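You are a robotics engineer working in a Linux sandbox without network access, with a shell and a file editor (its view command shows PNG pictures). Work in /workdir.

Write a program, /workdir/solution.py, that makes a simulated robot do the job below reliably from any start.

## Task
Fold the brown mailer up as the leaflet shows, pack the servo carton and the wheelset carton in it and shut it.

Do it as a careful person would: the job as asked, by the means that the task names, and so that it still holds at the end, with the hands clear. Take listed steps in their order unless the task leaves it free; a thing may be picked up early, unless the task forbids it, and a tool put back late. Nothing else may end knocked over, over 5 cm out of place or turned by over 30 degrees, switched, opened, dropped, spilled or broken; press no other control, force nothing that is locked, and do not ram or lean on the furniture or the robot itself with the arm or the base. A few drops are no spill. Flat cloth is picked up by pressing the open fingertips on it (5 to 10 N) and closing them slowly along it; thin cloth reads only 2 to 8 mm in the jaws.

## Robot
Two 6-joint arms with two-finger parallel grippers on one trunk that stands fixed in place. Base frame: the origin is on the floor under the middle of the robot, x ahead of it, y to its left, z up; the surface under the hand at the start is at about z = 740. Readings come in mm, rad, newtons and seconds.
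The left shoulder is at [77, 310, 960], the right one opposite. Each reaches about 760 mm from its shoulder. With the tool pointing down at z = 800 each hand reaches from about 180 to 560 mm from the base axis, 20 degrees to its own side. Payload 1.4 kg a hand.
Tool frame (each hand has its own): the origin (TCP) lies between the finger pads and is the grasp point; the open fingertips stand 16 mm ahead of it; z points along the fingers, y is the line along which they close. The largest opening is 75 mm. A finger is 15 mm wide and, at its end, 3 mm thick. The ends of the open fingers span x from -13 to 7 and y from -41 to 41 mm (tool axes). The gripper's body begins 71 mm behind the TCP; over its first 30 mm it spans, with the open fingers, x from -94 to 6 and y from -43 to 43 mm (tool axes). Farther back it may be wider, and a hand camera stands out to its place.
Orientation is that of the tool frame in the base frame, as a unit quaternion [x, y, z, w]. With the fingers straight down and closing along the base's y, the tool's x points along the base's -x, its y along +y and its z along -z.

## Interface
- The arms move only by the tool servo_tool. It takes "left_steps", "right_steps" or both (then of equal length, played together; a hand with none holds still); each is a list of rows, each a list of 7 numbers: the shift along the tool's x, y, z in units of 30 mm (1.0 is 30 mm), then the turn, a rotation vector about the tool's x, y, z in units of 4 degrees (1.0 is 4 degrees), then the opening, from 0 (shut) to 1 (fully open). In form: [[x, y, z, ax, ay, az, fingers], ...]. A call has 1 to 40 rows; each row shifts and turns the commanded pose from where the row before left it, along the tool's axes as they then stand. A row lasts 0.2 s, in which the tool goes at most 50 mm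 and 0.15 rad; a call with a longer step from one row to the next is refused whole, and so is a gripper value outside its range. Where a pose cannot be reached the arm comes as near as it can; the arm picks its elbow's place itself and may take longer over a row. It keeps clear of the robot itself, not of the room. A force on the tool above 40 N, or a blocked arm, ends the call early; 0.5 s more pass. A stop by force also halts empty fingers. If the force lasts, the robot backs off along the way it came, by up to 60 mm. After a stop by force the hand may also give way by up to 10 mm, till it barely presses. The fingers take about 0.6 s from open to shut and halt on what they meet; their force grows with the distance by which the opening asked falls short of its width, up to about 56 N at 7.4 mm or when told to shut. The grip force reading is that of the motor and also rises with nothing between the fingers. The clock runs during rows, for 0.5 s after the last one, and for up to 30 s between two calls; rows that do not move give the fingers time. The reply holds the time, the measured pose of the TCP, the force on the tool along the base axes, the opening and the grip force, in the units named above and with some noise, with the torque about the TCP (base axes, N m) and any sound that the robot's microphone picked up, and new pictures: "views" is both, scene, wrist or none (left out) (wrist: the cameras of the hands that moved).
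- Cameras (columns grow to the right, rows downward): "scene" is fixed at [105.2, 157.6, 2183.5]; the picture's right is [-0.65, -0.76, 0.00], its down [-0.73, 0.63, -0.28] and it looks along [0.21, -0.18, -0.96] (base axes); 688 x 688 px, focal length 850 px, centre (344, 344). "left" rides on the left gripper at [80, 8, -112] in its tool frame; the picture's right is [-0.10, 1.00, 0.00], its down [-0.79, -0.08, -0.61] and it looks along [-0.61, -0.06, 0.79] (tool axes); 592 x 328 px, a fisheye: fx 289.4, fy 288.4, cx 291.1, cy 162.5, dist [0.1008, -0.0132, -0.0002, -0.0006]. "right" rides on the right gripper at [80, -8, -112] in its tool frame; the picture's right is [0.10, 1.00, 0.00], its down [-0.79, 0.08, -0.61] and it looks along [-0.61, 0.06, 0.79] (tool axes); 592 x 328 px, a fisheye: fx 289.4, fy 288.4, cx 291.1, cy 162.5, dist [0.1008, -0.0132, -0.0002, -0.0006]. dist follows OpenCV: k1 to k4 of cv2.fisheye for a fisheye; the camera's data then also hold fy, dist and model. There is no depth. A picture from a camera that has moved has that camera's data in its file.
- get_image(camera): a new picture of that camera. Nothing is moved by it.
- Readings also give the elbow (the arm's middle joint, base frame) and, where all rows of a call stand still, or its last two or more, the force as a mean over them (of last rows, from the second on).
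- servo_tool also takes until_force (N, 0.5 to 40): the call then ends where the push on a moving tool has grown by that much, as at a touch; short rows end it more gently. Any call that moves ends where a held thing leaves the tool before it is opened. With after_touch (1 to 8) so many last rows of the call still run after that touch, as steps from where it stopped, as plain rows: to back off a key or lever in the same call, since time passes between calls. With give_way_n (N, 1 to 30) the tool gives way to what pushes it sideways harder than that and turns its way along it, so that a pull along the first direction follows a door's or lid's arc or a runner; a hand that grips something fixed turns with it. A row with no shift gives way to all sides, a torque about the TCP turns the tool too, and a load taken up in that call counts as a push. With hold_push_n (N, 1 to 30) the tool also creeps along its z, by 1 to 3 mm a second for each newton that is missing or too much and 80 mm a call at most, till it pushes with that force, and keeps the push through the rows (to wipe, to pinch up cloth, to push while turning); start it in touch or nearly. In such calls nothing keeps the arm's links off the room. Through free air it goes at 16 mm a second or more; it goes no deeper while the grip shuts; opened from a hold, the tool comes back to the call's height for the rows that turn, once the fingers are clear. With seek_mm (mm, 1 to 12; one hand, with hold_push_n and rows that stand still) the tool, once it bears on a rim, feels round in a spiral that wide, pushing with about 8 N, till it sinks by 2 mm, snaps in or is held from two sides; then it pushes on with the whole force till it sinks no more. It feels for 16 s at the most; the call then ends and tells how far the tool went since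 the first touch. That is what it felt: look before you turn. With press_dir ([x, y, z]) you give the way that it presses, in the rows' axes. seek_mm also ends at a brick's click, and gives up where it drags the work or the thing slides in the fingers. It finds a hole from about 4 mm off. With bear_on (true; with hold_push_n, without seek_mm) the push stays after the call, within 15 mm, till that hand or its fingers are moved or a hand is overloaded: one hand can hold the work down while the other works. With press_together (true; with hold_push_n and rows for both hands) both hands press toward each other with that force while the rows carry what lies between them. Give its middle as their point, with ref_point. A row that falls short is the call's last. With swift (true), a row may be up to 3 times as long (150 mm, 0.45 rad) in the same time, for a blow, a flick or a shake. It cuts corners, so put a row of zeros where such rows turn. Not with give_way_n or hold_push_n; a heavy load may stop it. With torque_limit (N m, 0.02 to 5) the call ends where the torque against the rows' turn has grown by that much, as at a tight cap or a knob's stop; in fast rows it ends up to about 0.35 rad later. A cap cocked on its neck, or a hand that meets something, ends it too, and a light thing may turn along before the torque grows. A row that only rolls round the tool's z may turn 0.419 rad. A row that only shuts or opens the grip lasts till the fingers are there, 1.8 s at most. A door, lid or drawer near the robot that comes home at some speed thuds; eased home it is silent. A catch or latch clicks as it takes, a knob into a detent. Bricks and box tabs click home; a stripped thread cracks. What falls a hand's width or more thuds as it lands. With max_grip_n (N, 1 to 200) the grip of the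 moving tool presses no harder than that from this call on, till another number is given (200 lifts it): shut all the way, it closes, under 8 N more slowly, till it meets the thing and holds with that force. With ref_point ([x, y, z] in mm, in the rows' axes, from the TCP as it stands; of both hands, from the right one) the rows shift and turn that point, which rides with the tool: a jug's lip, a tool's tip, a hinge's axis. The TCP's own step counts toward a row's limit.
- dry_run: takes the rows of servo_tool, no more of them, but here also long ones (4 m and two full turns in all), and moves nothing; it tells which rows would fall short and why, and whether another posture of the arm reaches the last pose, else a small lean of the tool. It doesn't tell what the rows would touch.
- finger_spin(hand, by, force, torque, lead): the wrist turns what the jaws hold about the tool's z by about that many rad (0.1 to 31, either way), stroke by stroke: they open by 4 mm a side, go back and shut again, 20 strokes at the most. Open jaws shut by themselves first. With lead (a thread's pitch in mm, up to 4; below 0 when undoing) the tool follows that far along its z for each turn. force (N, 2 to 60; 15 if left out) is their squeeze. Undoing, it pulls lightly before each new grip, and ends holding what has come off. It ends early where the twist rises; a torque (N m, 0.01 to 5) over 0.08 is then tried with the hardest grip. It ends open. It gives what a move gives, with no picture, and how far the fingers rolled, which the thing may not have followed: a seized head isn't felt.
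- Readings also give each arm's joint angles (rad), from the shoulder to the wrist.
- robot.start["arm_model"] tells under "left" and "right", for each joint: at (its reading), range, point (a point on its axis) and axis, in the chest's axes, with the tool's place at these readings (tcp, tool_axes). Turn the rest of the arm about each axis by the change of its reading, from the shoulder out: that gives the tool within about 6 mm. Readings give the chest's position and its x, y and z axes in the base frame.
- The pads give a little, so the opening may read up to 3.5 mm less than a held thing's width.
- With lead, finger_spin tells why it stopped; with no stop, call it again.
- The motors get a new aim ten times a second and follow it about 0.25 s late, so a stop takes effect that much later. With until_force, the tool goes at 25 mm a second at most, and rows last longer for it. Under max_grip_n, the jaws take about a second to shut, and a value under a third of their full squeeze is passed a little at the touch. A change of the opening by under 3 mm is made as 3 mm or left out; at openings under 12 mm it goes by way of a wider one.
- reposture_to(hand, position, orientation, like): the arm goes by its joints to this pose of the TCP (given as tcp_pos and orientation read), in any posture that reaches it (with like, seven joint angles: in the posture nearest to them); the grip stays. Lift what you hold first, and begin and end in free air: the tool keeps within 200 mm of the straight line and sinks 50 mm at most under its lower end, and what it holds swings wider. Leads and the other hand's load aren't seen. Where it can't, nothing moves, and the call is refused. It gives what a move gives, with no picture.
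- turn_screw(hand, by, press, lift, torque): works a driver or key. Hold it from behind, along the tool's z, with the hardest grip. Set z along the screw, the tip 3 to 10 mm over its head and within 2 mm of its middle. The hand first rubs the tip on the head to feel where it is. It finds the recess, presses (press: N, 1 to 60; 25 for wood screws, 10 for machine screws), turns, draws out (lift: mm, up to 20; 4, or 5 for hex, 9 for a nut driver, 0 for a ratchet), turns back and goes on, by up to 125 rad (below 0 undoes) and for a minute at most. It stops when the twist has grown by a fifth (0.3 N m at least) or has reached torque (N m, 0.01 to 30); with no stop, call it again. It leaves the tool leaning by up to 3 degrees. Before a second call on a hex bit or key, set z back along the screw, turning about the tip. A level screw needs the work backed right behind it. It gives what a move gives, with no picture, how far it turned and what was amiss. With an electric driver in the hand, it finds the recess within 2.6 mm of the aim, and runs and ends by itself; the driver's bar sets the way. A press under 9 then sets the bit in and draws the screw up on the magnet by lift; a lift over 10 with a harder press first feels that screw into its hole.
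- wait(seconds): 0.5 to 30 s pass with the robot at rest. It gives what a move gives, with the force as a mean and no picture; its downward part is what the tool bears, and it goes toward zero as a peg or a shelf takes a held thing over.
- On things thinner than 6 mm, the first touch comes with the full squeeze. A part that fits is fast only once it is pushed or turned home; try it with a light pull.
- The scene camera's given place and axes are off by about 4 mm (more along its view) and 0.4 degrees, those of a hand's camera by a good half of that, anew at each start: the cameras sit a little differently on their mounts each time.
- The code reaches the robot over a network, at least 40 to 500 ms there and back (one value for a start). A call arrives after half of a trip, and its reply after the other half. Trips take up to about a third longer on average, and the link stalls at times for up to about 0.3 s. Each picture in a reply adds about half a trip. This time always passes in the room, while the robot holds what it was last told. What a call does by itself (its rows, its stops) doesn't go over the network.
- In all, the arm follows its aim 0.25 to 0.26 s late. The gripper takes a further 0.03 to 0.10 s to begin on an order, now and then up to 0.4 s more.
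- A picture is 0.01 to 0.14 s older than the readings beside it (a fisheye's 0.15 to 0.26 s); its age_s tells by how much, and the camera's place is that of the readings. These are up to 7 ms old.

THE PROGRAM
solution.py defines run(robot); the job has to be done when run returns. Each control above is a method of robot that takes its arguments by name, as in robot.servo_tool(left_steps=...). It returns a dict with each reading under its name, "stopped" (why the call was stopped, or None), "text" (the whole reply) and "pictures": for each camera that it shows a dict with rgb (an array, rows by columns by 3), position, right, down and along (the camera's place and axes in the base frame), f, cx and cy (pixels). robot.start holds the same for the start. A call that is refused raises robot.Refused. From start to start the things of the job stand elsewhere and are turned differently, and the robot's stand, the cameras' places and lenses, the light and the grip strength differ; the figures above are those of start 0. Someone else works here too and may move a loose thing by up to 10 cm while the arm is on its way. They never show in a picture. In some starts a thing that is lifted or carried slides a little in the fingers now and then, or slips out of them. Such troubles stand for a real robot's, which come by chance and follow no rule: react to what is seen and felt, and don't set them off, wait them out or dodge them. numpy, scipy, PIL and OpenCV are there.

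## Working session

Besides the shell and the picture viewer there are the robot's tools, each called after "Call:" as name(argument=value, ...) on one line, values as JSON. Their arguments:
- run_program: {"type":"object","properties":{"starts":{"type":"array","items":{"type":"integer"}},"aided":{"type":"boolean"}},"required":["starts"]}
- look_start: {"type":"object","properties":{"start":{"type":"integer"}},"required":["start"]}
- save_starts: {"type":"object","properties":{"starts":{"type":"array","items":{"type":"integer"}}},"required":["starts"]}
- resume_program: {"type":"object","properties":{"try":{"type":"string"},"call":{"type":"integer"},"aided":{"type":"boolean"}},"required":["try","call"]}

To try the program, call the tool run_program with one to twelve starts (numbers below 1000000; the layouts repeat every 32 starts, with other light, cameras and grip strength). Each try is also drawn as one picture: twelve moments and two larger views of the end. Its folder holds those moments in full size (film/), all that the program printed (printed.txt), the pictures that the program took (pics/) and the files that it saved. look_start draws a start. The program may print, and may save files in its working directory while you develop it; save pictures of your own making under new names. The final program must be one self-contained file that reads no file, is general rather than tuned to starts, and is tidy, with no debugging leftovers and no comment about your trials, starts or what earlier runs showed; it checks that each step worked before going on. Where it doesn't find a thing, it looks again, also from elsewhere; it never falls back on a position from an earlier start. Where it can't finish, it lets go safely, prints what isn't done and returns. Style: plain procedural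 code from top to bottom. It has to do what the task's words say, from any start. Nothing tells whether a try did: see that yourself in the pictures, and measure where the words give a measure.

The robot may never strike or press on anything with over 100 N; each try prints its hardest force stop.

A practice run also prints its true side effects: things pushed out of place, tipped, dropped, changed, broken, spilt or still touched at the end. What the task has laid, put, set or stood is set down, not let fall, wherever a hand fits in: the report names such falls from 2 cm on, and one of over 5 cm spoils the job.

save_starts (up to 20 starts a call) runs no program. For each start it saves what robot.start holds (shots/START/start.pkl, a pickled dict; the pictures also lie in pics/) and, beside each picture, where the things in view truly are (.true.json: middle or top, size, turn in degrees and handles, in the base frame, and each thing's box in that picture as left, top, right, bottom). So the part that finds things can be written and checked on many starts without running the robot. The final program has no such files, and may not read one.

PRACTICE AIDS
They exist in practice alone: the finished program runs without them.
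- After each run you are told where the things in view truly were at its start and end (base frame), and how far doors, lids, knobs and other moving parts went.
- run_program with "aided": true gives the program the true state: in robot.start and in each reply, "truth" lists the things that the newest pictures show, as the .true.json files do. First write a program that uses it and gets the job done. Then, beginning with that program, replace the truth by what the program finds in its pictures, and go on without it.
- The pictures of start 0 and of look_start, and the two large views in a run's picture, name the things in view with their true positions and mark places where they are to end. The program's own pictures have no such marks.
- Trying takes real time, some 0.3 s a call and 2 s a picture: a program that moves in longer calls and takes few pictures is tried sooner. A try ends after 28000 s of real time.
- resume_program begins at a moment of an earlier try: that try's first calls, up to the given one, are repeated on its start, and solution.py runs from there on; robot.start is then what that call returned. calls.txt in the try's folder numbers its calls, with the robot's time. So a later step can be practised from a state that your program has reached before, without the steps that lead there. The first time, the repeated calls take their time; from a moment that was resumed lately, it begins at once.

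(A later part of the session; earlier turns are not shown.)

```bash
cd /workdir && wc -l core.py sight.py steps.py && cat core.py
```

```text
  462 core.py
  145 sight.py
  841 steps.py
 1448 total
import re

import cv2
import numpy as np
from scipy.ndimage import map_coordinates
from scipy.spatial.transform import Rotation
from dev import say

# ---------------------------------------------------------------- geometry

TABLE = 740.0
SIDE = {'left': 1, 'right': -1}
OTHER = {'left': 'right', 'right': 'left'}
DOWN = np.diag([-1.0, 1.0, -1.0])
EYE = np.eye(3)


def vec(*values):
    return np.array(values, float)


def turn(v):
    """Rotation matrix of a rotation vector."""
    return cv2.Rodrigues(np.asarray(v, float))[0]


def unturn(R):
    """Rotation vector of a rotation matrix."""
    return Rotation.from_matrix(R).as_rotvec()


def rx(degrees):
    return turn([np.radians(degrees), 0, 0])


def ry(degrees):
    return turn([0, np.radians(degrees), 0])


def rz(degrees):
    return turn([0, 0, np.radians(degrees)])


def wrap(degrees, period=360):
    return (degrees + period / 2) % period - period / 2


# ---------------------------------------------------------------- arm model

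JOINTS = [0, 1, 3, 4, 5, 6]
FRICTION = vec(5.5, 22, 14.5, 11, 11.5, 10) / 1000   # rad that a joint trails its aim
STIFFNESS = vec(80, 80, 80, 10, 10, 10)             # N m / rad
BACKLASH = vec(2.5, 1, 0, 1, 1, 1.5) / 1000
TIP = vec(0, 0, 16)
# joint zeros (6), shift and tilt of the arm's foot (5), shift and turn of its camera (6)
SPREAD = np.r_[.008, .02, .02, .04, .04, .05, 2, 2, 2, .003, .003, 2, 2, 2, .003, .003, .003]

ARM = {}
STATE = {}


def set_up(robot):
    """Takes over the arms' models and their present posture."""
    STATE.clear()
    STATE.update(robot=robot, reply=robot.start, views=[], heard=[], folds={}, loose={}, scene_fix=np.zeros(6))
    for hand in SIDE:
        model = robot.start['arm_model'][hand]
        chest = vec(0, 0, round(robot.start['chest position'][2]))
        axes = np.array(model['axis'])[JOINTS]
        q = np.array(model['at'])[JOINTS]
        ARM[hand] = arm = dict(
            at=q, limits=np.array(model['range'])[JOINTS], points=np.array(model['point'])[JOINTS] + chest,
            axes=axes / np.linalg.norm(axes, axis=1)[:, None], tcp=model['tcp'] + chest,
            tool=Rotation.from_matrix(np.transpose(model['tool_axes'])).as_matrix(),
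            errors=np.zeros(len(SPREAD)), goal=q, aim=q, sense=np.zeros(6), trim=np.zeros(6), grip=1.0,
            push=np.zeros(3), bearing=TIP, lost=False)
        p, R = nominal_pose(hand, q)
        place, axes = camera_of(robot.start['pictures'][hand])
        arm['camera'] = R.T @ (place - p), R.T @ axes


def nominal_pose(hand, q, jacobian=False):
    """Pose of the TCP as the robot reckons it from its joints."""
    arm = ARM[hand]
    R, p, axes, points = EYE, np.zeros(3), [], []
    for axis, point, angle in zip(arm['axes'], arm['points'], q - arm['at']):
        axes.append(R @ axis)
        points.append(R @ point + p)
        R = R @ turn(axis * angle)
        p = points[-1] - R @ point
    tcp = R @ arm['tcp'] + p
    if jacobian:
        return tcp, R @ arm['tool'], np.array(axes), np.array(points)
    return tcp, R @ arm['tool']


def true_pose(hand, q, errors=None):
    """Place of the fingertips' middle and the tool's axes, with the arm's measured errors."""
    e = ARM[hand]['errors'] if errors is None else errors
    p, R = nominal_pose(hand, q + e[:6])
    foot, tilt = ARM[hand]['points'][0], turn([e[9], e[10], 0])
    return foot + e[6:9] + tilt @ (p + R @ TIP - foot), tilt @ R


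def true_camera(hand, q, errors=None):
    e = ARM[hand]['errors'] if errors is None else errors
    p, R = true_pose(hand, q, e)
    place, axes = ARM[hand]['camera']
    return p + R @ (place - TIP + e[11:14]), R @ turn(e[14:17]) @ axes


def solve_joints(hand, p, R, q=None, rounds=60):
    """Joints that bring the fingertips to a pose, and how far they miss it; the place counts most."""
    arm = ARM[hand]
    if q is None:
        foot = arm['points'][0]
        q = vec(arm['axes'][0, 2] * np.arctan2(p[1] - foot[1], p[0] - foot[0]), .6, 1.5, .6, np.pi / 2, 0)
    low, high = arm['limits'][:, 0] + .04, arm['limits'][:, 1] - .04
    weight = vec(1, 1, 1, 60, 60, 60)
    for _ in range(rounds):
        now, axes_now = true_pose(hand, q)
        miss = np.r_[p - now, unturn(R @ axes_now.T)] * weight
        if np.linalg.norm(miss) < .03:
            break
        _, _, axes, points = nominal_pose(hand, q + arm['errors'][:6], True)
        J = np.vstack([np.cross(axes, now - points).T, axes.T]) * weight[:, None]
        step = np.linalg.solve(J.T @ J + 9 * np.eye(6), J.T @ miss)
        J = J * ~((q <= low) & (step < 0) | (q >= high) & (step > 0))
        step = np.linalg.solve(J.T @ J + 9 * np.eye(6), J.T @ miss)
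        if np.abs(step).max() < 1e-4:
            break
        q = np.clip(q + step * min(1, .4 / np.abs(step).max()), low, high)
    return q, np.linalg.norm(miss)


def joints(hand, reply=None):
    """The joints' readings, less the gears' play."""
    reply = reply or STATE['reply']
    return np.array(reply[hand + '_joint angles'])[JOINTS] - BACKLASH * ARM[hand]['sense']


def tip(hand):
    return true_pose(hand, joints(hand))[0]


def goal(hand):
    return true_pose(hand, ARM[hand]['goal'])


# ---------------------------------------------------------------- motion

def trace(hand, waypoints, speed=120):
    """Goals, one a row, along straight lines through (place, axes[, opening[, push]]) waypoints."""
    arm, path = ARM[hand], []
    q, grip0, push0 = arm['goal'], arm['grip'], arm['push']
    p0, R0 = goal(hand)
    for p1, R1, *more in waypoints:
        grip1 = more[0] if more else grip0
        push1 = np.array(more[1], float) if more[1:] else np.zeros(3)
        w = unturn(R1 @ R0.T)
        way = max(np.linalg.norm(p1 - p0), 5 * np.linalg.norm(push1 - push0), 15 * abs(grip1 - grip0))
        n = int(np.ceil(max(way * 5 / speed, np.linalg.norm(w) / min(.11, speed / 700), 1)))
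        for k in np.arange(1, n + 1) / n:
            q, miss = solve_joints(hand, p0 + (p1 - p0) * k, turn(w * k) @ R0, q)
            STATE['miss'] = max(STATE.get('miss', 0), miss)
            path.append((q, grip0 + (grip1 - grip0) * k, push0 + (push1 - push0) * k))
        p0, R0, grip0, push0 = p1, R1, grip1, push1
    return path


def swing(hand, p, R, grip=None):
    """Goals, one a row, straight through joint space to a pose."""
    q0, (q1, miss) = ARM[hand]['goal'], solve_joints(hand, p, R)
    STATE['miss'] = max(STATE.get('miss', 0), miss)
    n = int(np.abs((q1 - q0) / vec(.07, .07, .08, .11, .11, .13)).max()) + 1
    return [(q0 + (q1 - q0) * k / n, ARM[hand]['grip'] if grip is None else grip, np.zeros(3)) for k in range(1, n + 1)]


def stay(hand):
    return [(ARM[hand]['goal'], ARM[hand]['grip'], ARM[hand]['push'])]


def rows_for(hand, path):
    """Turns goals into rows, leading each joint by what its friction and the push make it trail."""
    arm, rows = ARM[hand], []
    for q, grip, push in path:
        arm['sense'] = np.clip(arm['sense'] + (q - arm['goal']) / .002, -1, 1)
        arm['trim'] = arm['trim'] * np.exp(-np.abs(q - arm['goal']) / .1)
        p, R, axes, points = nominal_pose(hand, q, True)
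        bend = np.cross(axes, p + R @ arm['bearing'] - points) @ push / 1000 / STIFFNESS
        aim = q + arm['sense'] * (FRICTION * .9 + BACKLASH) + arm['trim'] + bend
        aim = np.clip(aim, arm['limits'][:, 0] + .005, arm['limits'][:, 1] - .005)
        for n in range(1, 30):
            poses = [nominal_pose(hand, arm['aim'] + (aim - arm['aim']) * k / n) for k in range(n + 1)]
            steps = [np.r_[a[1].T @ (b[0] - a[0]) / 30, np.degrees(unturn(a[1].T @ b[1])) / 4, np.clip(grip, 0, 1)]
                     for a, b in zip(poses, poses[1:])]
            if all(np.linalg.norm(s[:3]) < 1.62 and np.linalg.norm(s[3:6]) < 2.1 for s in steps):
                break
        rows.append([s.tolist() for s in steps])
        arm.update(goal=q, aim=aim, grip=grip, push=push)
    return rows


def play(paths, rest=1, **options):
    """Runs the hands' paths together."""
    count = max(len(path) for path in paths.values())
    groups = {hand: rows_for(hand, path + (count - len(path)) * path[-1:]) for hand, path in paths.items()}
    rows, goals = {hand: [] for hand in paths}, []
    for k in range(count):
        longest = max(len(group[k]) for group in groups.values())
        goals += [k] * longest
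        for hand, group in groups.items():
            rows[hand] += group[k] + [[0.0] * 6 + group[k][0][6:]] * (longest - len(group[k]))
    for hand in rows:
        rows[hand] += [[0.0] * 6 + rows[hand][-1][6:]] * rest
    for k in range(0, len(rows[hand]), 40):
        steps = {hand + '_steps': r[k:k + 40] for hand, r in rows.items()}
        reply = STATE['reply'] = STATE['robot'].servo_tool(**steps, **options)
        STATE['heard'] += re.findall('heard: (.*)', reply['text'])
        for hand in re.findall('(left|right) hand out of reach', reply['text']):
            ARM[hand]['lost'] = True
        stop = re.search(r'row (\d+) \((left|right) hand', reply['stopped'] or '')
        if stop:
            hand, done = stop[2], goals[min(k + int(stop[1]), len(goals) - 1)]
            q = np.array(reply[hand + '_joint angles'])[JOINTS]
            ARM[hand].update(goal=q, aim=q, trim=np.zeros(6), push=np.zeros(3), lost=False)
            if 'left the tool' in reply['stopped'] and len(paths) == 1:
                return play({hand: paths[hand][done:]}, rest, **options)
            break
    return reply


def move(hand, *waypoints, speed=120, **options):
    return play({hand: trace(hand, waypoints, speed)}, **options)


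def regain(hand):
    """Sends an arm that has strayed from its aim there by its joints, in free air."""
    arm = ARM[hand]
    if arm['lost'] or np.linalg.norm(tip(hand) - goal(hand)[0]) > 30:
        say('regain', hand, arm['lost'], tip(hand) - goal(hand)[0])
        p, R = nominal_pose(hand, arm['aim'])
        STATE['reply'] = STATE['robot'].reposture_to(hand=hand, position=p.tolist(), like=np.insert(arm['aim'], 2, 0).tolist(),
                                                     orientation=Rotation.from_matrix(R).as_quat().tolist())
        arm['lost'] = False
        say('regained', tip(hand) - goal(hand)[0])


def settle(*hands, within=1.0, tries=3):
    """Corrects what the joints still miss of their goals, in free air."""
    for _ in range(tries):
        off = [hand for hand in hands if np.linalg.norm(tip(hand) - goal(hand)[0]) > within]
        if not off:
            return
        for hand in off:
            arm = ARM[hand]
            miss = arm['goal'] - joints(hand)
            moving = np.abs(miss) > vec(1.1, 1.1, 1.5, 2.5, 2.5, 6) / 1000
            onward = np.sign(miss) * arm['sense'] > .5
            arm['trim'] = np.clip(arm['trim'] + miss * moving * np.where(onward, 1, .7), -.03, .03)
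            arm['sense'] = np.where(moving, np.sign(miss), arm['sense'])
        play({hand: stay(hand) for hand in off})


# ---------------------------------------------------------------- cameras

def camera_of(picture):
    axes = np.transpose([picture['right'], picture['down'], picture['along']])
    return np.array(picture['position'], float), Rotation.from_matrix(axes).as_matrix()


def project(picture, camera, points):
    X = (points - camera[0]) @ camera[1]
    if 'dist' not in picture:
        return vec(picture['cx'], picture['cy']) + picture['f'] * X[..., :2] / X[..., 2:]
    r = np.hypot(X[..., :1], X[..., 1:2]) + 1e-9
    t = np.minimum(np.arctan2(r, X[..., 2:]), 1.6)
    bent = t * np.polyval(np.r_[picture['dist'][::-1], 1], t * t)
    return vec(picture['cx'], picture['cy']) + vec(picture['f'], picture['fy']) * X[..., :2] * bent / r


def colours(picture):
    """Redness, blueness and brightness, as logarithms."""
    f = picture['rgb'].astype('f4') + 3
    layers = np.log(f[..., 0] / f[..., 1]), np.log(f[..., 2] / f[..., 1]), np.log(f.mean(-1))
    return [cv2.GaussianBlur(layer, (0, 0), .7) for layer in layers]


def arc(x, y, radius, start, end, count):
    return [(x + radius * np.cos(a), y + radius * np.sin(a)) for a in np.radians(np.linspace(start, end, count))]


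def mirrored(half):
    """Outline (along, across) from its right half, given as (across, along)."""
    return np.array([(u, -v) for v, u in half] + [(u, v) for v, u in half[::-1]], float)


# The mailer's frame: x from the middle of its base to the lid, y to the left.
OUTLINE = mirrored(arc(0, -119.2, 11, 90, 0, 5) + [
    (85, -119.2), (85, -117.5), (110, -116), (135.4, -101), (135.4, -60), (132, -56), (153.5, -55.6),
    (153.5, -51.6), (160, -51.6), (223.8, -48.7), (223.8, -38), (226, -36), (226, -21), (223.8, -19),
    (223.8, 19), (226, 21), (226, 36), (223.8, 38), (223.8, 48.7), (160, 51.6), (153.5, 51.6), (153.5, 55.6),
    (132, 56), (135.4, 60), (135.4, 101), (110, 116), (85, 117.5), (78, 121), (91, 124), (105.7, 133),
    (121, 148.5), (133.6, 166.5), (133.6, 198.3), (77.5, 218.3), (77.5, 224), (72.8, 224)] + arc(52.8, 263.4, 20, 0, 90, 5))


def both_sides(name, parent, hinge, outline):
    """A panel of the left side, from (along, across) corners, and its mirror image."""
    return {f'{hand} {name}': (parent.format(hand), vec(0, s * hinge, 1.5), vec(0, s, 0), np.array(outline[::s]) * [1, s])
            for hand, s in SIDE.items()}


def across(parent, hinge, outline):
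    """A panel whose crease runs from left to right, from the (across, along) corners of its right half."""
    return parent, vec(hinge, 0, 1.5), vec(np.sign(hinge), 0, 0), mirrored(outline)


# Each panel: what it hangs on, a point of that crease, the way it points when flat, and its outline.
PANELS = {
    'base': (None, None, None, mirrored([(88, -54), (88, 54)])),
    'front wall': across('base', -54, arc(0, -119.2, 11, 90, 0, 4) + [(85, -119.2), (85, -54)]),
    'back wall': across('base', 54, [(85, 54), (85, 119)]),
    'lid': across('back wall', 119, [(77, 119), (77, 223.5)]),
    'tuck flap': across('lid', 223.5, [(72.8, 223.5)] + arc(52.8, 263.4, 20, 0, 90, 4)),
    **both_sides('front ear', 'front wall', 85, [(-117.5, 85), (-57, 85), (-60, 135.4), (-101, 135.4), (-116, 110)]),
    **both_sides('back ear', 'back wall', 85, [(57, 85), (117.5, 85), (116, 110), (101, 135.4), (60, 135.4)]),
    **both_sides('outer wall', 'base', 88, [(-55.5, 88), (55.5, 88), (55.5, 153.3), (-55.5, 153.3)]),
    **both_sides('wall top', '{} outer wall', 153.3, [(-51.6, 153.3), (51.6, 153.3), (51.6, 160), (-51.6, 160)]),
    **both_sides('inner wall', '{} wall top', 160, [(-51.6, 160), (51.6, 160), (48.7, 224.4), (-48.7, 224.4)]),
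    **both_sides('lid wing', 'lid', 77, [(121, 77), (218.3, 77), (198.3, 133.6), (166.5, 133.6), (148.5, 121), (133, 105.7),
                                         (124, 91)])}


def fold_up(folds):
    """For each panel, the turn and shift that take it from the flat blank to these crease angles."""
    placed = {'base': (EYE, np.zeros(3))}
    for name, (parent, hinge, outward, _) in list(PANELS.items())[1:]:
        R0, t0 = placed[parent]
        R = turn(vec(outward[1], -outward[0], 0) * np.radians(folds.get(name, 0)))
        placed[name] = R0 @ R, R0 @ (hinge - R @ hinge) + t0
    return placed


def edge_samples(polygon, step=4.0, gap=2.5):
    """Points along a polygon's sides and the outward normals there."""
    points, normals = [], []
    for a, b in zip(polygon, np.roll(polygon, -1, 0)):
        length = np.linalg.norm(b - a)
        if length >= 7:
            t = (b - a) / length
            for s in np.linspace(gap, length - gap, max(int(length / step), 1)):
                points.append([*(a + t * s), 2.5])
                normals.append([t[1], -t[0], 0])
    return np.array(points), np.array(normals)


RIM, RIM_NORMAL = edge_samples(OUTLINE)


def find_edges(layers, uv, normal, reach):
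    """Along each normal, the offset in pixels at which card gives way to table, and whether it does."""
    s = np.arange(-reach - 4, reach + 4.01, .5)
    at = uv[:, None] + normal[:, None] * s[None, :, None]
    red, light = (map_coordinates(layers[k], [at[..., 1], at[..., 0]], order=1, cval=np.nan) for k in (0, 2))
    drop = cv2.filter2D(np.nan_to_num(red), -1, np.r_[np.ones(6), 0, -np.ones(6)][None])
    best = drop[:, 8:-8].argmax(1) + 8
    window = np.arange(len(uv))[:, None], best[:, None] + np.arange(-7, 8)
    red_near, light_near = red[window], light[window]
    inner, outer = red_near[:, :3].mean(1), red_near[:, -3:].mean(1)
    share = np.clip((red_near[:, 2:-2] - outer[:, None]) / (inner - outer + 1e-6)[:, None], -.2, 1.2)
    found = (np.isfinite(red).all(1) & (inner - outer > .15)
             & (np.abs(light_near[:, :3].mean(1) - light_near[:, -3:].mean(1)) < .6))
    return np.where(found, s[best] + (share.sum(1) - 5.5) / 2, 0), found


def shifted(camera, change):
    """A camera pose after a shift and a turn about the frame's origin."""
    R = turn(change[3:])
    return R @ camera[0] + change[:3], R @ camera[1]


def fit_camera(picture, camera, reaches):
    """The camera's pose in the flat blank's frame, its information matrix and the count of fitting points."""
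    layers = colours(picture)
    stiff = np.diag([1e-3] * 3 + [50] * 3)
    for reach in reaches:
        uv = project(picture, camera, RIM)
        along = project(picture, camera, RIM + np.cross([0, 0, 1], RIM_NORMAL)) - uv
        normal = along[:, ::-1] * [1, -1] / (np.linalg.norm(along, axis=1)[:, None] + 1e-9)
        normal *= np.sign(((project(picture, camera, RIM + RIM_NORMAL) - uv) * normal).sum(1))[:, None]
        offset, found = find_edges(layers, uv, normal, reach)
        J = np.stack([((project(picture, shifted(camera, d), RIM) - uv) * normal).sum(1) / d.sum()
                      for d in np.diag([.1] * 3 + [1e-3] * 3)], 1)
        change = np.zeros(6)
        for scale in reach / vec(1, 2, 3, 4, 5, 5):
            weight = found / (1 + ((offset - J @ change) / scale) ** 2) ** 2
            information = J.T @ (J * weight[:, None])
            change = np.linalg.solve(information + stiff, J.T @ (weight * offset))
        camera = shifted(camera, change)
    return camera, information, int((found & (np.abs(offset - J @ change) < 1.5)).sum())


def frame(pose):
    """Origin and axes of a thing that lies on the table at (x, y, degrees)."""
    return vec(pose[0], pose[1], TABLE), rz(pose[2])


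def seen_from(pose, camera):
    origin, axes = frame(pose)
    return axes.T @ (camera[0] - origin), axes.T @ camera[1]


def scene_camera(picture, fix=None):
    fix = STATE['scene_fix'] if fix is None else fix
    place, axes = camera_of(picture)
    return place + fix[:3], turn(fix[3:]) @ axes


def add_view(name, picture, pose):
    """Keeps a picture of the flat blank for the calibration, if the outline fits in it."""
    q = None if name == 'scene' else joints(name)
    camera = scene_camera(picture) if q is None else true_camera(name, q)
    reaches = (12, 8, 4, 3, 3) if q is None else (40, 30, 25, 15, 8, 4, 3, 3)
    camera, information, count = fit_camera(picture, seen_from(pose, camera), reaches)
    if count > 110:
        spread = np.linalg.inv(information + 1e-6 * np.eye(6)) + np.diag([.5] * 3 + [.002] * 3) ** 2
        STATE['views'].append(dict(name=name, q=q, picture=picture if q is None else None, camera=camera,
                                   root=np.linalg.cholesky(np.linalg.inv(spread)).T))
    return count


def calibrate(pose):
    """Fits the arms' errors, the scene camera's and the blank's pose to all views; gives the pose."""
    n = len(SPREAD)
    spread = np.r_[SPREAD, SPREAD, 4, 4, 8, .007, .007, .007, 100, 100, 30]
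    centre = np.r_[np.zeros(2 * n + 6), pose]
    x = np.r_[ARM['left']['errors'], ARM['right']['errors'], STATE['scene_fix'], pose]
    own = {'left': np.arange(n), 'right': n + np.arange(n), 'scene': 2 * n + np.arange(6)}

    def misfit(view, values):
        errors, pose = values[:-3], values[-3:]
        camera = scene_camera(view['picture'], errors) if view['q'] is None else true_camera(view['name'], view['q'], errors)
        place, axes = seen_from(pose, camera)
        R = axes @ view['camera'][1].T
        return view['root'] @ np.r_[place - R @ view['camera'][0], unturn(R)]

    for step in range(6):
        H, g = np.eye(len(x)), (centre - x) / spread
        for view in STATE['views']:
            used = np.r_[own[view['name']], 2 * n + 6 + np.arange(3)]
            r = misfit(view, x[used])
            J = np.stack([(misfit(view, x[used] + d) - r) * 1e3 for d in np.diag(spread[used] / 1e3)], 1)
            view['misfit'] = np.linalg.norm(r)
            weight = 1 / (1 + (view['misfit'] / 5) ** 2) if step > 1 else 1
            H[np.ix_(used, used)] += weight * J.T @ J
            g[used] -= weight * J.T @ r
        x = x + spread * np.linalg.solve(H, g)
    ARM['left']['errors'], ARM['right']['errors'], STATE['scene_fix'] = x[:n], x[n:2 * n], x[2 * n:2 * n + 6]
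    return x[-3:]


SLABS = {name: np.array([(*corner, z) for corner in panel[3] for z in (0, 3)]) for name, panel in PANELS.items()}
```

```bash
cd /workdir && sed -n 1,420p steps.py
```

```text
from sight import *

CARD = 3.0


class Stop(Exception):
    """The job cannot go on."""


def note(tag, hand=None, finger=0):
    rb = STATE['robot']
    miss = STATE.pop('miss', 0)
    more = (hand[0], where(hand, finger), 'f', __import__('dev').force(hand)) if hand else ()
    say(rb.n, round(STATE['reply']['t']), tag, *more, *(('MISS', miss) if miss > .5 else ()))


# ---------------------------------------------------------------- the mailer's frame

def at(hand, ahead, out, up):
    """A place in the mailer's frame; out runs to the hand's own side."""
    origin, axes = frame(STATE['pose'])
    return origin + axes @ vec(ahead, SIDE[hand] * out, up)


def way(hand, place, angles, grip=0.0, finger=0, push=(0, 0, 0)):
    """A waypoint for the outer (1) or inner (-1) fingertip, or for their middle (0).

    The tool is leant to its camera's side, tilted outward, and twisted so that the camera swings outward."""
    (tilt, lean, twist), s = angles, SIDE[hand]
    R = rz(STATE['pose'][2] - s * twist) @ rx(-s * tilt) @ ry(-lean) @ DOWN
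    return at(hand, *place) - R[:, 1] * s * finger * 37.5 * grip, R, grip, at(hand, *push) - at(hand, 0, 0, 0)


def where(hand, finger=0):
    """A fingertip's place as (ahead, out, up)."""
    origin, axes = frame(STATE['pose'])
    p, R = true_pose(hand, joints(hand))
    p = p + R[:, 1] * SIDE[hand] * finger * STATE['reply'][hand + '_width'] / 2
    return axes.T @ (p - origin) * vec(1, SIDE[hand], 1)


def on_arc(hand, crease, degrees, radius, angles, across=0, along=0, grip=0.0, finger=0, off=4):
    """A waypoint behind a panel that stands at an angle, pushing across it and along it toward its crease."""
    point, flat, up = np.array(crease, float)
    c, s = np.cos(np.radians(degrees)), np.sin(np.radians(degrees))
    radial, normal = c * flat + s * up, c * up - s * flat
    return way(hand, point + radius * radial - off * normal, angles, grip, finger, across * normal - along * radial)


def polar(hand, crease, finger=0):
    """A fingertip's angle about a crease and its distance from it."""
    point, flat, up = np.array(crease, float)
    d = where(hand, finger) - point
    return np.degrees(np.arctan2(d @ up, d @ flat)), np.hypot(d @ up, d @ flat)


def expect(folds, spread=0):
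    """Notes the angles that creases should have now, and how far they may be off."""
    STATE['folds'].update(folds)
    STATE['loose'] = {name: s for name, s in {**STATE['loose'], **dict.fromkeys(folds, spread)}.items() if s}


def look(*failures):
    """Finds the mailer again; tells whether it is folded as expected rather than in one of these other ways."""
    view, = snap('scene')
    cases = [(STATE['folds'], STATE['loose'])]
    cases += [({**STATE['folds'], **failure}, {**STATE['loose'], **dict.fromkeys(failure, 12)}) for failure in failures]
    fits = [fit_mailer(view, STATE['pose'], *case) for case in cases]
    if min(fit['wrong'] for fit in fits) > 120:
        for k, (folds, loose) in enumerate(cases):
            rough = search_mailer(view, folds, STATE['pose'][2] + np.arange(-48, 49, 4))
            starts = [rough] + [STATE['pose'] + change for change in ((10, 0, 0), (-10, 0, 0), (0, 10, 4), (0, -10, -4))]
            fits[k] = min([fit_mailer(view, start, folds, loose) for start in starts] + [fits[k]], key=lambda fit: fit['cost'] + fit['wrong'])
    best = int(np.argmin([fit['cost'] + fit['wrong'] + 120 * (k > 0) for k, fit in enumerate(fits)]))
    STATE.update(pose=fits[best]['pose'], folds=fits[best]['folds'], loose=cases[best][1], wrong=fits[best]['wrong'])
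    say(STATE['robot'].n, 'look', STATE['pose'], 'err', STATE['pose'] - STATE['robot'].pose(), 'wrong', STATE['wrong'], [round(f['cost'] + f['wrong'] - fits[0]['cost'] - fits[0]['wrong']) for f in fits[1:]], ' '.join('%s=%.0f' % (''.join(w[0] for w in n.split()), STATE['folds'][n]) for n in STATE['loose']), '|', STATE['robot'].angles())
    return best == 0


def park(*hands):
    play({hand: swing(hand, vec(280, 430 * SIDE[hand], 930), DOWN, 1) for hand in hands})
    for hand in hands:
        regain(hand)


def aside(hand):
    move(hand, way(hand, (-70, 200, 130), (30, 15, 20)), speed=250)
    regain(hand)


def release(*hands):
    """Ends the hands' pushes where their fingertips have got to, and lifts them."""
    for hand in hands:
        ARM[hand].update(goal=joints(hand), trim=np.zeros(6))
    play({hand: trace(hand, [goal(hand), (goal(hand)[0] + [0, 0, 40], goal(hand)[1])]) for hand in hands})


# ---------------------------------------------------------------- getting ready

def survey():
    """Finds the flat blank; pictures of it from several postures give the arms' true geometry."""
    for attempt in range(4):
        view, = snap('scene')
        STATE.update(edge=find_table_edge(view), views=[])
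        pose = STATE['pose'] = fit_mailer(view, search_mailer(view, {}, range(0, 360, 4)), {}, {})['pose']
        add_view('scene', view['picture'], pose)
        for hand, s in SIDE.items():
            for yaw, head, tilt, distance in ((-40, 0, 0, 260), (-130, -40, 25, 230), (-20, -130, 35, 220), (60, -40, 30, 230), (-70, 30, 35, 240)):
                R = rz(head * s) @ ry(-tilt) @ rz((yaw - head) * s) @ DOWN
                p = vec(min(pose[0] + 20, 430), pose[1] + 20 * s, TABLE + distance - 130 + 15 * attempt) + R @ vec(-30, 0, 0)
                reply = play({hand: swing(hand, p, R)}, rest=2, views='wrist')
                add_view(hand, reply['pictures'][hand], pose)
            park(hand)
        look()
        cameras = [view['name'] for view in STATE['views']]
        if np.abs(STATE['pose'] - pose).max() < 3 and 'scene' in cameras and all(cameras.count(hand) >= 3 for hand in SIDE):
            STATE['pose'] = calibrate(pose)
            say('cal', STATE['pose'], STATE['edge'], [round(float(v['misfit']), 1) for v in STATE['views']])
            return
    raise Stop('the flat mailer was not found')


def drag(target):
    """Slides the flat blank toward a pose under a fingertip of each hand."""
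    start, down = STATE['pose'], vec(0, 0, -5)
    angle = wrap(target[2] - start[2])
    angle = np.clip(1.4 * angle + np.clip(3 * angle, -9, 9), -60, 60)
    axes = {hand: rz(-50 * s) @ ry(-30) @ DOWN for hand, s in SIDE.items()}
    spots = {hand: [vec(*(start + (target - start) * k)[:2], TABLE + 4) + rz(angle * (k - .5)) @ vec(-10, 85 * s, 0)
                    for k in np.linspace(0, 1, 6)] for hand, s in SIDE.items()}
    if min(tip(hand)[2] for hand in SIDE) > TABLE + 100:
        play({hand: swing(hand, spots[hand][0] + [0, 0, 60], axes[hand], 0) for hand in SIDE}, rest=0)
        if look() and np.abs(STATE['pose'] - start).max() > 8:
            return
    play({hand: trace(hand, [(spots[hand][0] + [0, 0, 18], axes[hand])]) for hand in SIDE}, rest=0)
    play({hand: trace(hand, [(spots[hand][0], axes[hand])], 40) for hand in SIDE}, rest=0)
    play({hand: trace(hand, [(spots[hand][0], axes[hand], 0, down)]) for hand in SIDE}, rest=0)
    shift = {hand: tip(hand) - spots[hand][0] for hand in SIDE}
    rows = int(max(np.linalg.norm(spots[hand][1] - spots[hand][0]) for hand in SIDE) / 14) + 1
    paths = {hand: [] for hand in SIDE}
    for hand in SIDE:
        for a, b in zip(spots[hand], spots[hand][1:]):
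            pull = 3 * (b - a) / (np.linalg.norm(b - a) + .5)
            paths[hand] += [(solve_joints(hand, a + (b - a) * k / rows, axes[hand], ARM[hand]['goal'])[0], 0, down + pull)
                            for k in range(1, rows + 1)]
    play(paths)
    for _ in range(2):
        short = {hand: (spots[hand][-1] + shift[hand] - tip(hand)) * [1, 1, 0] for hand in SIDE}
        if max(np.linalg.norm(v) for v in short.values()) < 4:
            break
        play({hand: trace(hand, [(goal(hand)[0] + np.clip(short[hand], -20, 20), axes[hand], 0, ARM[hand]['push'])], 60)
              for hand in SIDE})
    release(*SIDE)
    STATE['pose'] = vec(*target[:2], start[2] + angle * .6)
    look()


def lay_out(hand):
    """Brings the blank before the robot, with its front wall toward this hand."""
    target = vec(388, 40 * SIDE[hand], -74 * SIDE[hand])
    for _ in range(8):
        drag(target)
        if abs(wrap(STATE['pose'][2] - target[2])) < 6 and np.linalg.norm((STATE['pose'] - target)[:2]) < 18:
            play({hand: trace(hand, [(goal(hand)[0] + [0, 60 * s, 50], goal(hand)[1])]) for hand, s in SIDE.items()})
            return
    raise Stop('the flat mailer could not be slid into reach')


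# ---------------------------------------------------------------- front and back wall

def hold(hand, ahead, out, angles, grip, newtons):
    """Pins the card to the table with the fingertips; spread, they also keep it from turning."""
    move(hand, way(hand, (ahead, out, 22), angles, grip), rest=0)
    move(hand, way(hand, (ahead, out, 4), angles, grip), speed=40, rest=0)
    move(hand, way(hand, (ahead, out, 4), angles, grip, push=(0, 0, -newtons)), speed=80)
    note('hold', hand)


def slip_under(hand, start, end, angles):
    """Slides the shut fingertips under a raised edge, clear of the table, on which they would jam."""
    move(hand, way(hand, np.add(start, (0, 0, 22)), angles), way(hand, np.add(start, (0, 0, 4)), angles), rest=0)
    move(hand, way(hand, np.add(start, np.subtract(end, start) * .15), angles), speed=40)
    settle(hand, within=2, tries=2)
    note('before', hand)
    move(hand, way(hand, end, angles), speed=60)
    note('under', hand)


def peel(hand, crease, radius, twist, preload, stages):
    """Lifts a flat edge by the friction of one pad, far enough to leave it raised; tells whether the pad held."""
    point, flat, up = np.array(crease, float)
    grip, edge = .4, point + radius * flat
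    move(hand, way(hand, edge + 8 * flat + 16 * up, (12, 0, twist), grip, 1), rest=0)
    move(hand, way(hand, edge + 8 * flat - 3 * up, (12, 0, twist), grip, 1, -5 * up), speed=30)
    low = where(hand, 1)[2] * up
    move(hand, way(hand, edge - flat + low - up, (12, 0, twist), grip, 1, -2 * flat - 5 * up),
         way(hand, edge - flat + low - 2 * up, (12, 0, twist), grip, 1, -preload * flat - 5 * up),
         way(hand, edge - flat + low - 2 * up, (12, 0, twist), grip, 1, -preload * flat - up), speed=40, rest=2)
    note('edge', hand, 1)
    crease, held = (point + low, flat, up), []
    for stage in stages:
        move(hand, *[on_arc(hand, crease, a, radius - 2, (max(min(12 + a, 22) - a, -14), 0, twist), min(a / 8, 1.2), preload, grip, 1, 0)
                     for a in stage], speed=100, rest=0)
        held.append(polar(hand, crease, 1)[1] > radius - 25)
        note('peel %d polar %.0f %.0f' % (stage[-1], *polar(hand, crease, 1)), hand, 1)
        if not held[-1]:
            break
    a = stage[-1]
    move(hand, *[on_arc(hand, crease, a - d, radius + r, (max(22 - a + d, -14), 0, twist), 0, 0, grip, 1, 0)
                 for d, r in ((3, 0), (10, 8), (16, 28))])
    return held[0]


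def raise_front_half(hand):
    """Peels the front edge up while the other hand pins the back wall, which leaves both creases a little bent."""
    other, pin = OTHER[hand], (25, 8, 90)
    for _ in range(4):
        play({other: swing(other, *way(other, (80, -26, 70), pin)[:3]),
              hand: swing(hand, *way(hand, (-128, 26, 70), (12, 0, -90), .4, 1)[:3])}, rest=0)
        hold(other, 80, -26, pin, 0, 14)
        look()
        if peel(hand, ((54, 26, 0), (-1, 0, 0), (0, 0, 1)), 173, -90, 8, ((2, 5, 10, 16, 22, 28), (33, 38, 43))):
            expect({'back wall': 8}, 4)
            return
        release(other)
        look()
    raise Stop('the front wall could not be lifted off the table')


def fold_front_wall(hand):
    """Gets a fingertip under the front wall and bends it far enough over to stay upright."""
    other, pin, low = OTHER[hand], (35, 10, 90), (53, 3, -98)
    crease = (-54, 26, 1.5), (-1, 0, 0), (0, 0, 1)
    for _ in range(3):
        if STATE['folds'].get('front wall', 0) < 25:
            raise_front_half(hand)
        slip_under(hand, (-145, 26, 8), (-108, 26, 8), low)
        release(other)
        move(other, way(other, (10, -26, 50), pin))
        hold(other, 0, -26, pin, 0, 14)
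        move(hand, *[on_arc(hand, crease, a, max(45, 58 - a / 5), (min(53, 75 - a / 3.2), 3, -98), 4 + 2 * (a > 140), 1)
                     for a in (25, 40, 55, 70, 85, 100, 115, 130, 146)], speed=70)
        note('push polar %.0f %.0f' % polar(hand, crease), hand)
        STATE['robot'].wait(seconds=8)
        move(hand, *[on_arc(hand, crease, a, 48, (35, 0, -90)) for a in (120, 100, 70)], way(hand, (-150, 26, 90), (35, 0, -90)))
        expect({'front wall': 81}, 4)
        if look({'front wall': 10}, {'front wall': 45}):
            return
        release(other)
    raise Stop('the front wall does not stay up')


def fold_back_wall(hand):
    """Pins the far side flap with the other hand and bends the back wall over by its lid."""
    other, pin, low = OTHER[hand], (0, 39, 9), (52, 10, 74)
    crease = (54, -32, 1.5), (1, 0, 0), (0, 0, 1)
    for attempt in range(3):
        move(other, way(other, (-110, 120, 100), (15, 20, -45), .75), way(other, (-22, 197, 70), pin, .65), rest=0)
        hold(other, -22, 197, pin, .65, 14)
        if not attempt:
            release(hand)
            move(hand, way(hand, (150, -32, 90), (35, 10, 85)), speed=200, rest=0)
        move(hand, way(hand, (305, -32, 70), low), speed=200, rest=0)
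        look()
        slip_under(hand, (308, -32, 11), (250, -32, 11), low)
        move(hand, *[on_arc(hand, crease, a, np.interp(a, (60, 130), (192, 150)),
                            low + np.clip((a - 70) / 70, 0, 1) * vec(-14, 0, 14), 1.3 + (a > 140))
                     for a in (10, 25, 40, 55, 70, 85, 100, 115, 130, 140, 148)])
        note('push polar %.0f %.0f' % polar(hand, crease), hand)
        STATE['robot'].wait(seconds=8)
        move(hand, *[on_arc(hand, crease, a, 152, (45, 10, 80)) for a in (130, 110, 90, 70)])
        release(other)
        move(other, way(other, (-90, 150, 110), (10, 15, -45), .5), speed=200, rest=0)
        park(hand)
        expect({'back wall': 78}, 8)
        expect({'lid': 4})
        if look({'back wall': 8}, {'back wall': 40}):
            return
    raise Stop('the back wall does not stay up')


# ---------------------------------------------------------------- holding the box

def on_front_wall(hand, out, twist, lean, up=46, grip=0.0, push=0, wall=None):
    """A waypoint that takes the front wall by its faces."""
    slant = 90 - (wall or STATE['folds']['front wall'])
    return way(hand, (-53.5 - up * np.tan(np.radians(slant)), out, up), (-slant * np.sign(twist), lean, twist), grip, 0, (0, 0, -push))


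def pinch(hand, *hold):
    """Takes the standing front wall."""
    STATE['hold'] = hold
    for _ in range(4):
        move(hand, on_front_wall(hand, *hold, 95, .6), speed=200, rest=0)
        move(hand, on_front_wall(hand, *hold, 46, .6), rest=0)
        settle(hand)
        width = move(hand, on_front_wall(hand, *hold), rest=5, max_grip_n=30)[hand + '_width']
        note('pinched %.1f' % width, hand)
        if 1 < width < 5:
            return
        let_go(hand)
    raise Stop('the front wall could not be gripped')


def unpinch(hand):
    """Ends a hand's push, opens it where it has got to and lifts it over the walls."""
    if ARM[hand]['push'].any():
        move(hand, goal(hand))
    ARM[hand].update(goal=joints(hand), trim=np.zeros(6))
    p, R = goal(hand)
    move(hand, (p, R), (p, R, .5), rest=2)
    move(hand, (vec(p[0], p[1], TABLE + 100), R), rest=0)


def carry(hand, target):
    """Slides the mailer to a pose by its front wall."""
    start, path = STATE['pose'], []
    for k in np.linspace(0, 1, 5)[1:]:
        STATE['pose'] = start + k * (target - start)
        path.append(on_front_wall(hand, *STATE['hold']))
    move(hand, *path, speed=90)
    settle(hand)


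def bear_down(hand):
    """Sets the gripped front wall upright and pins the mailer by it."""
    move(hand, on_front_wall(hand, *STATE['hold'], push=8, wall=90))
    expect({'front wall': 90})
    look()


def take_hold(hand, slide=True):
    """Grips the front wall near the hand's own end, slides the mailer back into place and pins it."""
    move(hand, way(hand, (-60, 170, 120), (20, 20, 30), .6), speed=200, rest=0)
    pinch(hand, 50, 90, 34)
    if slide and np.abs(STATE['pose'] - WORK).max() > 7:
        carry(hand, WORK)
    bear_down(hand)


def on_back_ear(hand, wall, out, grip=0.0, back=0, push=0):
    """A waypoint that takes the back ear by its faces, for an angle of the back wall."""
    c, s = np.cos(np.radians(wall)), np.sin(np.radians(wall))
    up, inward = 14 + .8 * back, 32 + .3 * back
    return way(hand, (54 + up * c - inward * s, out, 1.5 + up * s + inward * c), (0, wall - 50, 0), grip, 0, (0, 0, -push))


def hold_back_ear(hand):
    """Pins the mailer by a back ear."""
    for _ in range(4):
        wall = STATE['folds']['back wall']
        move(hand, on_back_ear(hand, wall, 88, .5, 90), speed=160, rest=0)
        move(hand, on_back_ear(hand, wall, 88, .5), rest=0)
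        settle(hand)
        width = move(hand, on_back_ear(hand, wall, 87), rest=5, max_grip_n=30)[hand + '_width']
        note('ear pinched %.1f' % width, hand)
        if 1 < width < 5:
            move(hand, on_back_ear(hand, 86, 85), on_back_ear(hand, 86, 85, push=7), speed=50)
            expect({'back wall': 83}, 3)
            look()
            return
        let_go(hand)
    raise Stop('the back ear could not be gripped')


def right_back_wall(hand):
    """Pushes the gripped ear down till the back wall stands upright."""
    move(hand, on_back_ear(hand, 94, 85, push=14), speed=50, rest=3)
    note('righted', hand)
    expect({'back wall': 90}, 2)


def let_go(hand):
    unpinch(hand)
    aside(hand)
    if not STATE['latched']:
        expect({'front wall': 82})
    look()


def turn_square(hand):
    """Turns the mailer till its front wall faces the robot, and leaves the other hand holding it."""
    other, s = OTHER[hand], SIDE[hand]
    expect({'front wall': 82})
    pinch(hand, 0, -90, 0)
    carry(hand, vec(410, 50 * s, -22 * s))
    unpinch(hand)
    park(hand)
    look()
    for _ in range(3):
        play({other: swing(other, *on_front_wall(other, 24, 90, 34, 120, .6)[:3])}, rest=0)
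        pinch(other, 24, 90, 34)
        carry(other, WORK)
        bear_down(other)
        if np.abs((STATE['pose'] - WORK) / [15, 15, 5]).max() < 1:
            return
        let_go(other)
    raise Stop('the mailer could not be turned square')


WORK = vec(417, 0, 0)


# ---------------------------------------------------------------- ears and side walls

def swing_flap(hand, crease, radius, attitudes, entry, off, exit, newtons, seconds):
    """Comes in behind a standing flap from the side and pushes it round its crease; tells whether it got round.

    Stage by stage, the fingertip makes up for what it has trailed and for what the holding hand has given way."""
    def stage(degrees, force=0, off=6):
        angles = [np.interp(degrees, list(attitudes), column) for column in np.transpose(list(attitudes.values()))]
        return on_arc(hand, crease, degrees, radius, angles, force, off=off)

    def give(p):
        now, axes_now = true_pose(other, joints(other))
        return now + axes_now @ axes.T @ (p - start) - p

    other, top = OTHER[hand], max(attitudes)
    p, R = stage(0, off=off)[:2]
    move(hand, (p + at(hand, 0, entry, 0) - at(hand, 0, 0, 0), R, 0), speed=160, rest=0)
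```

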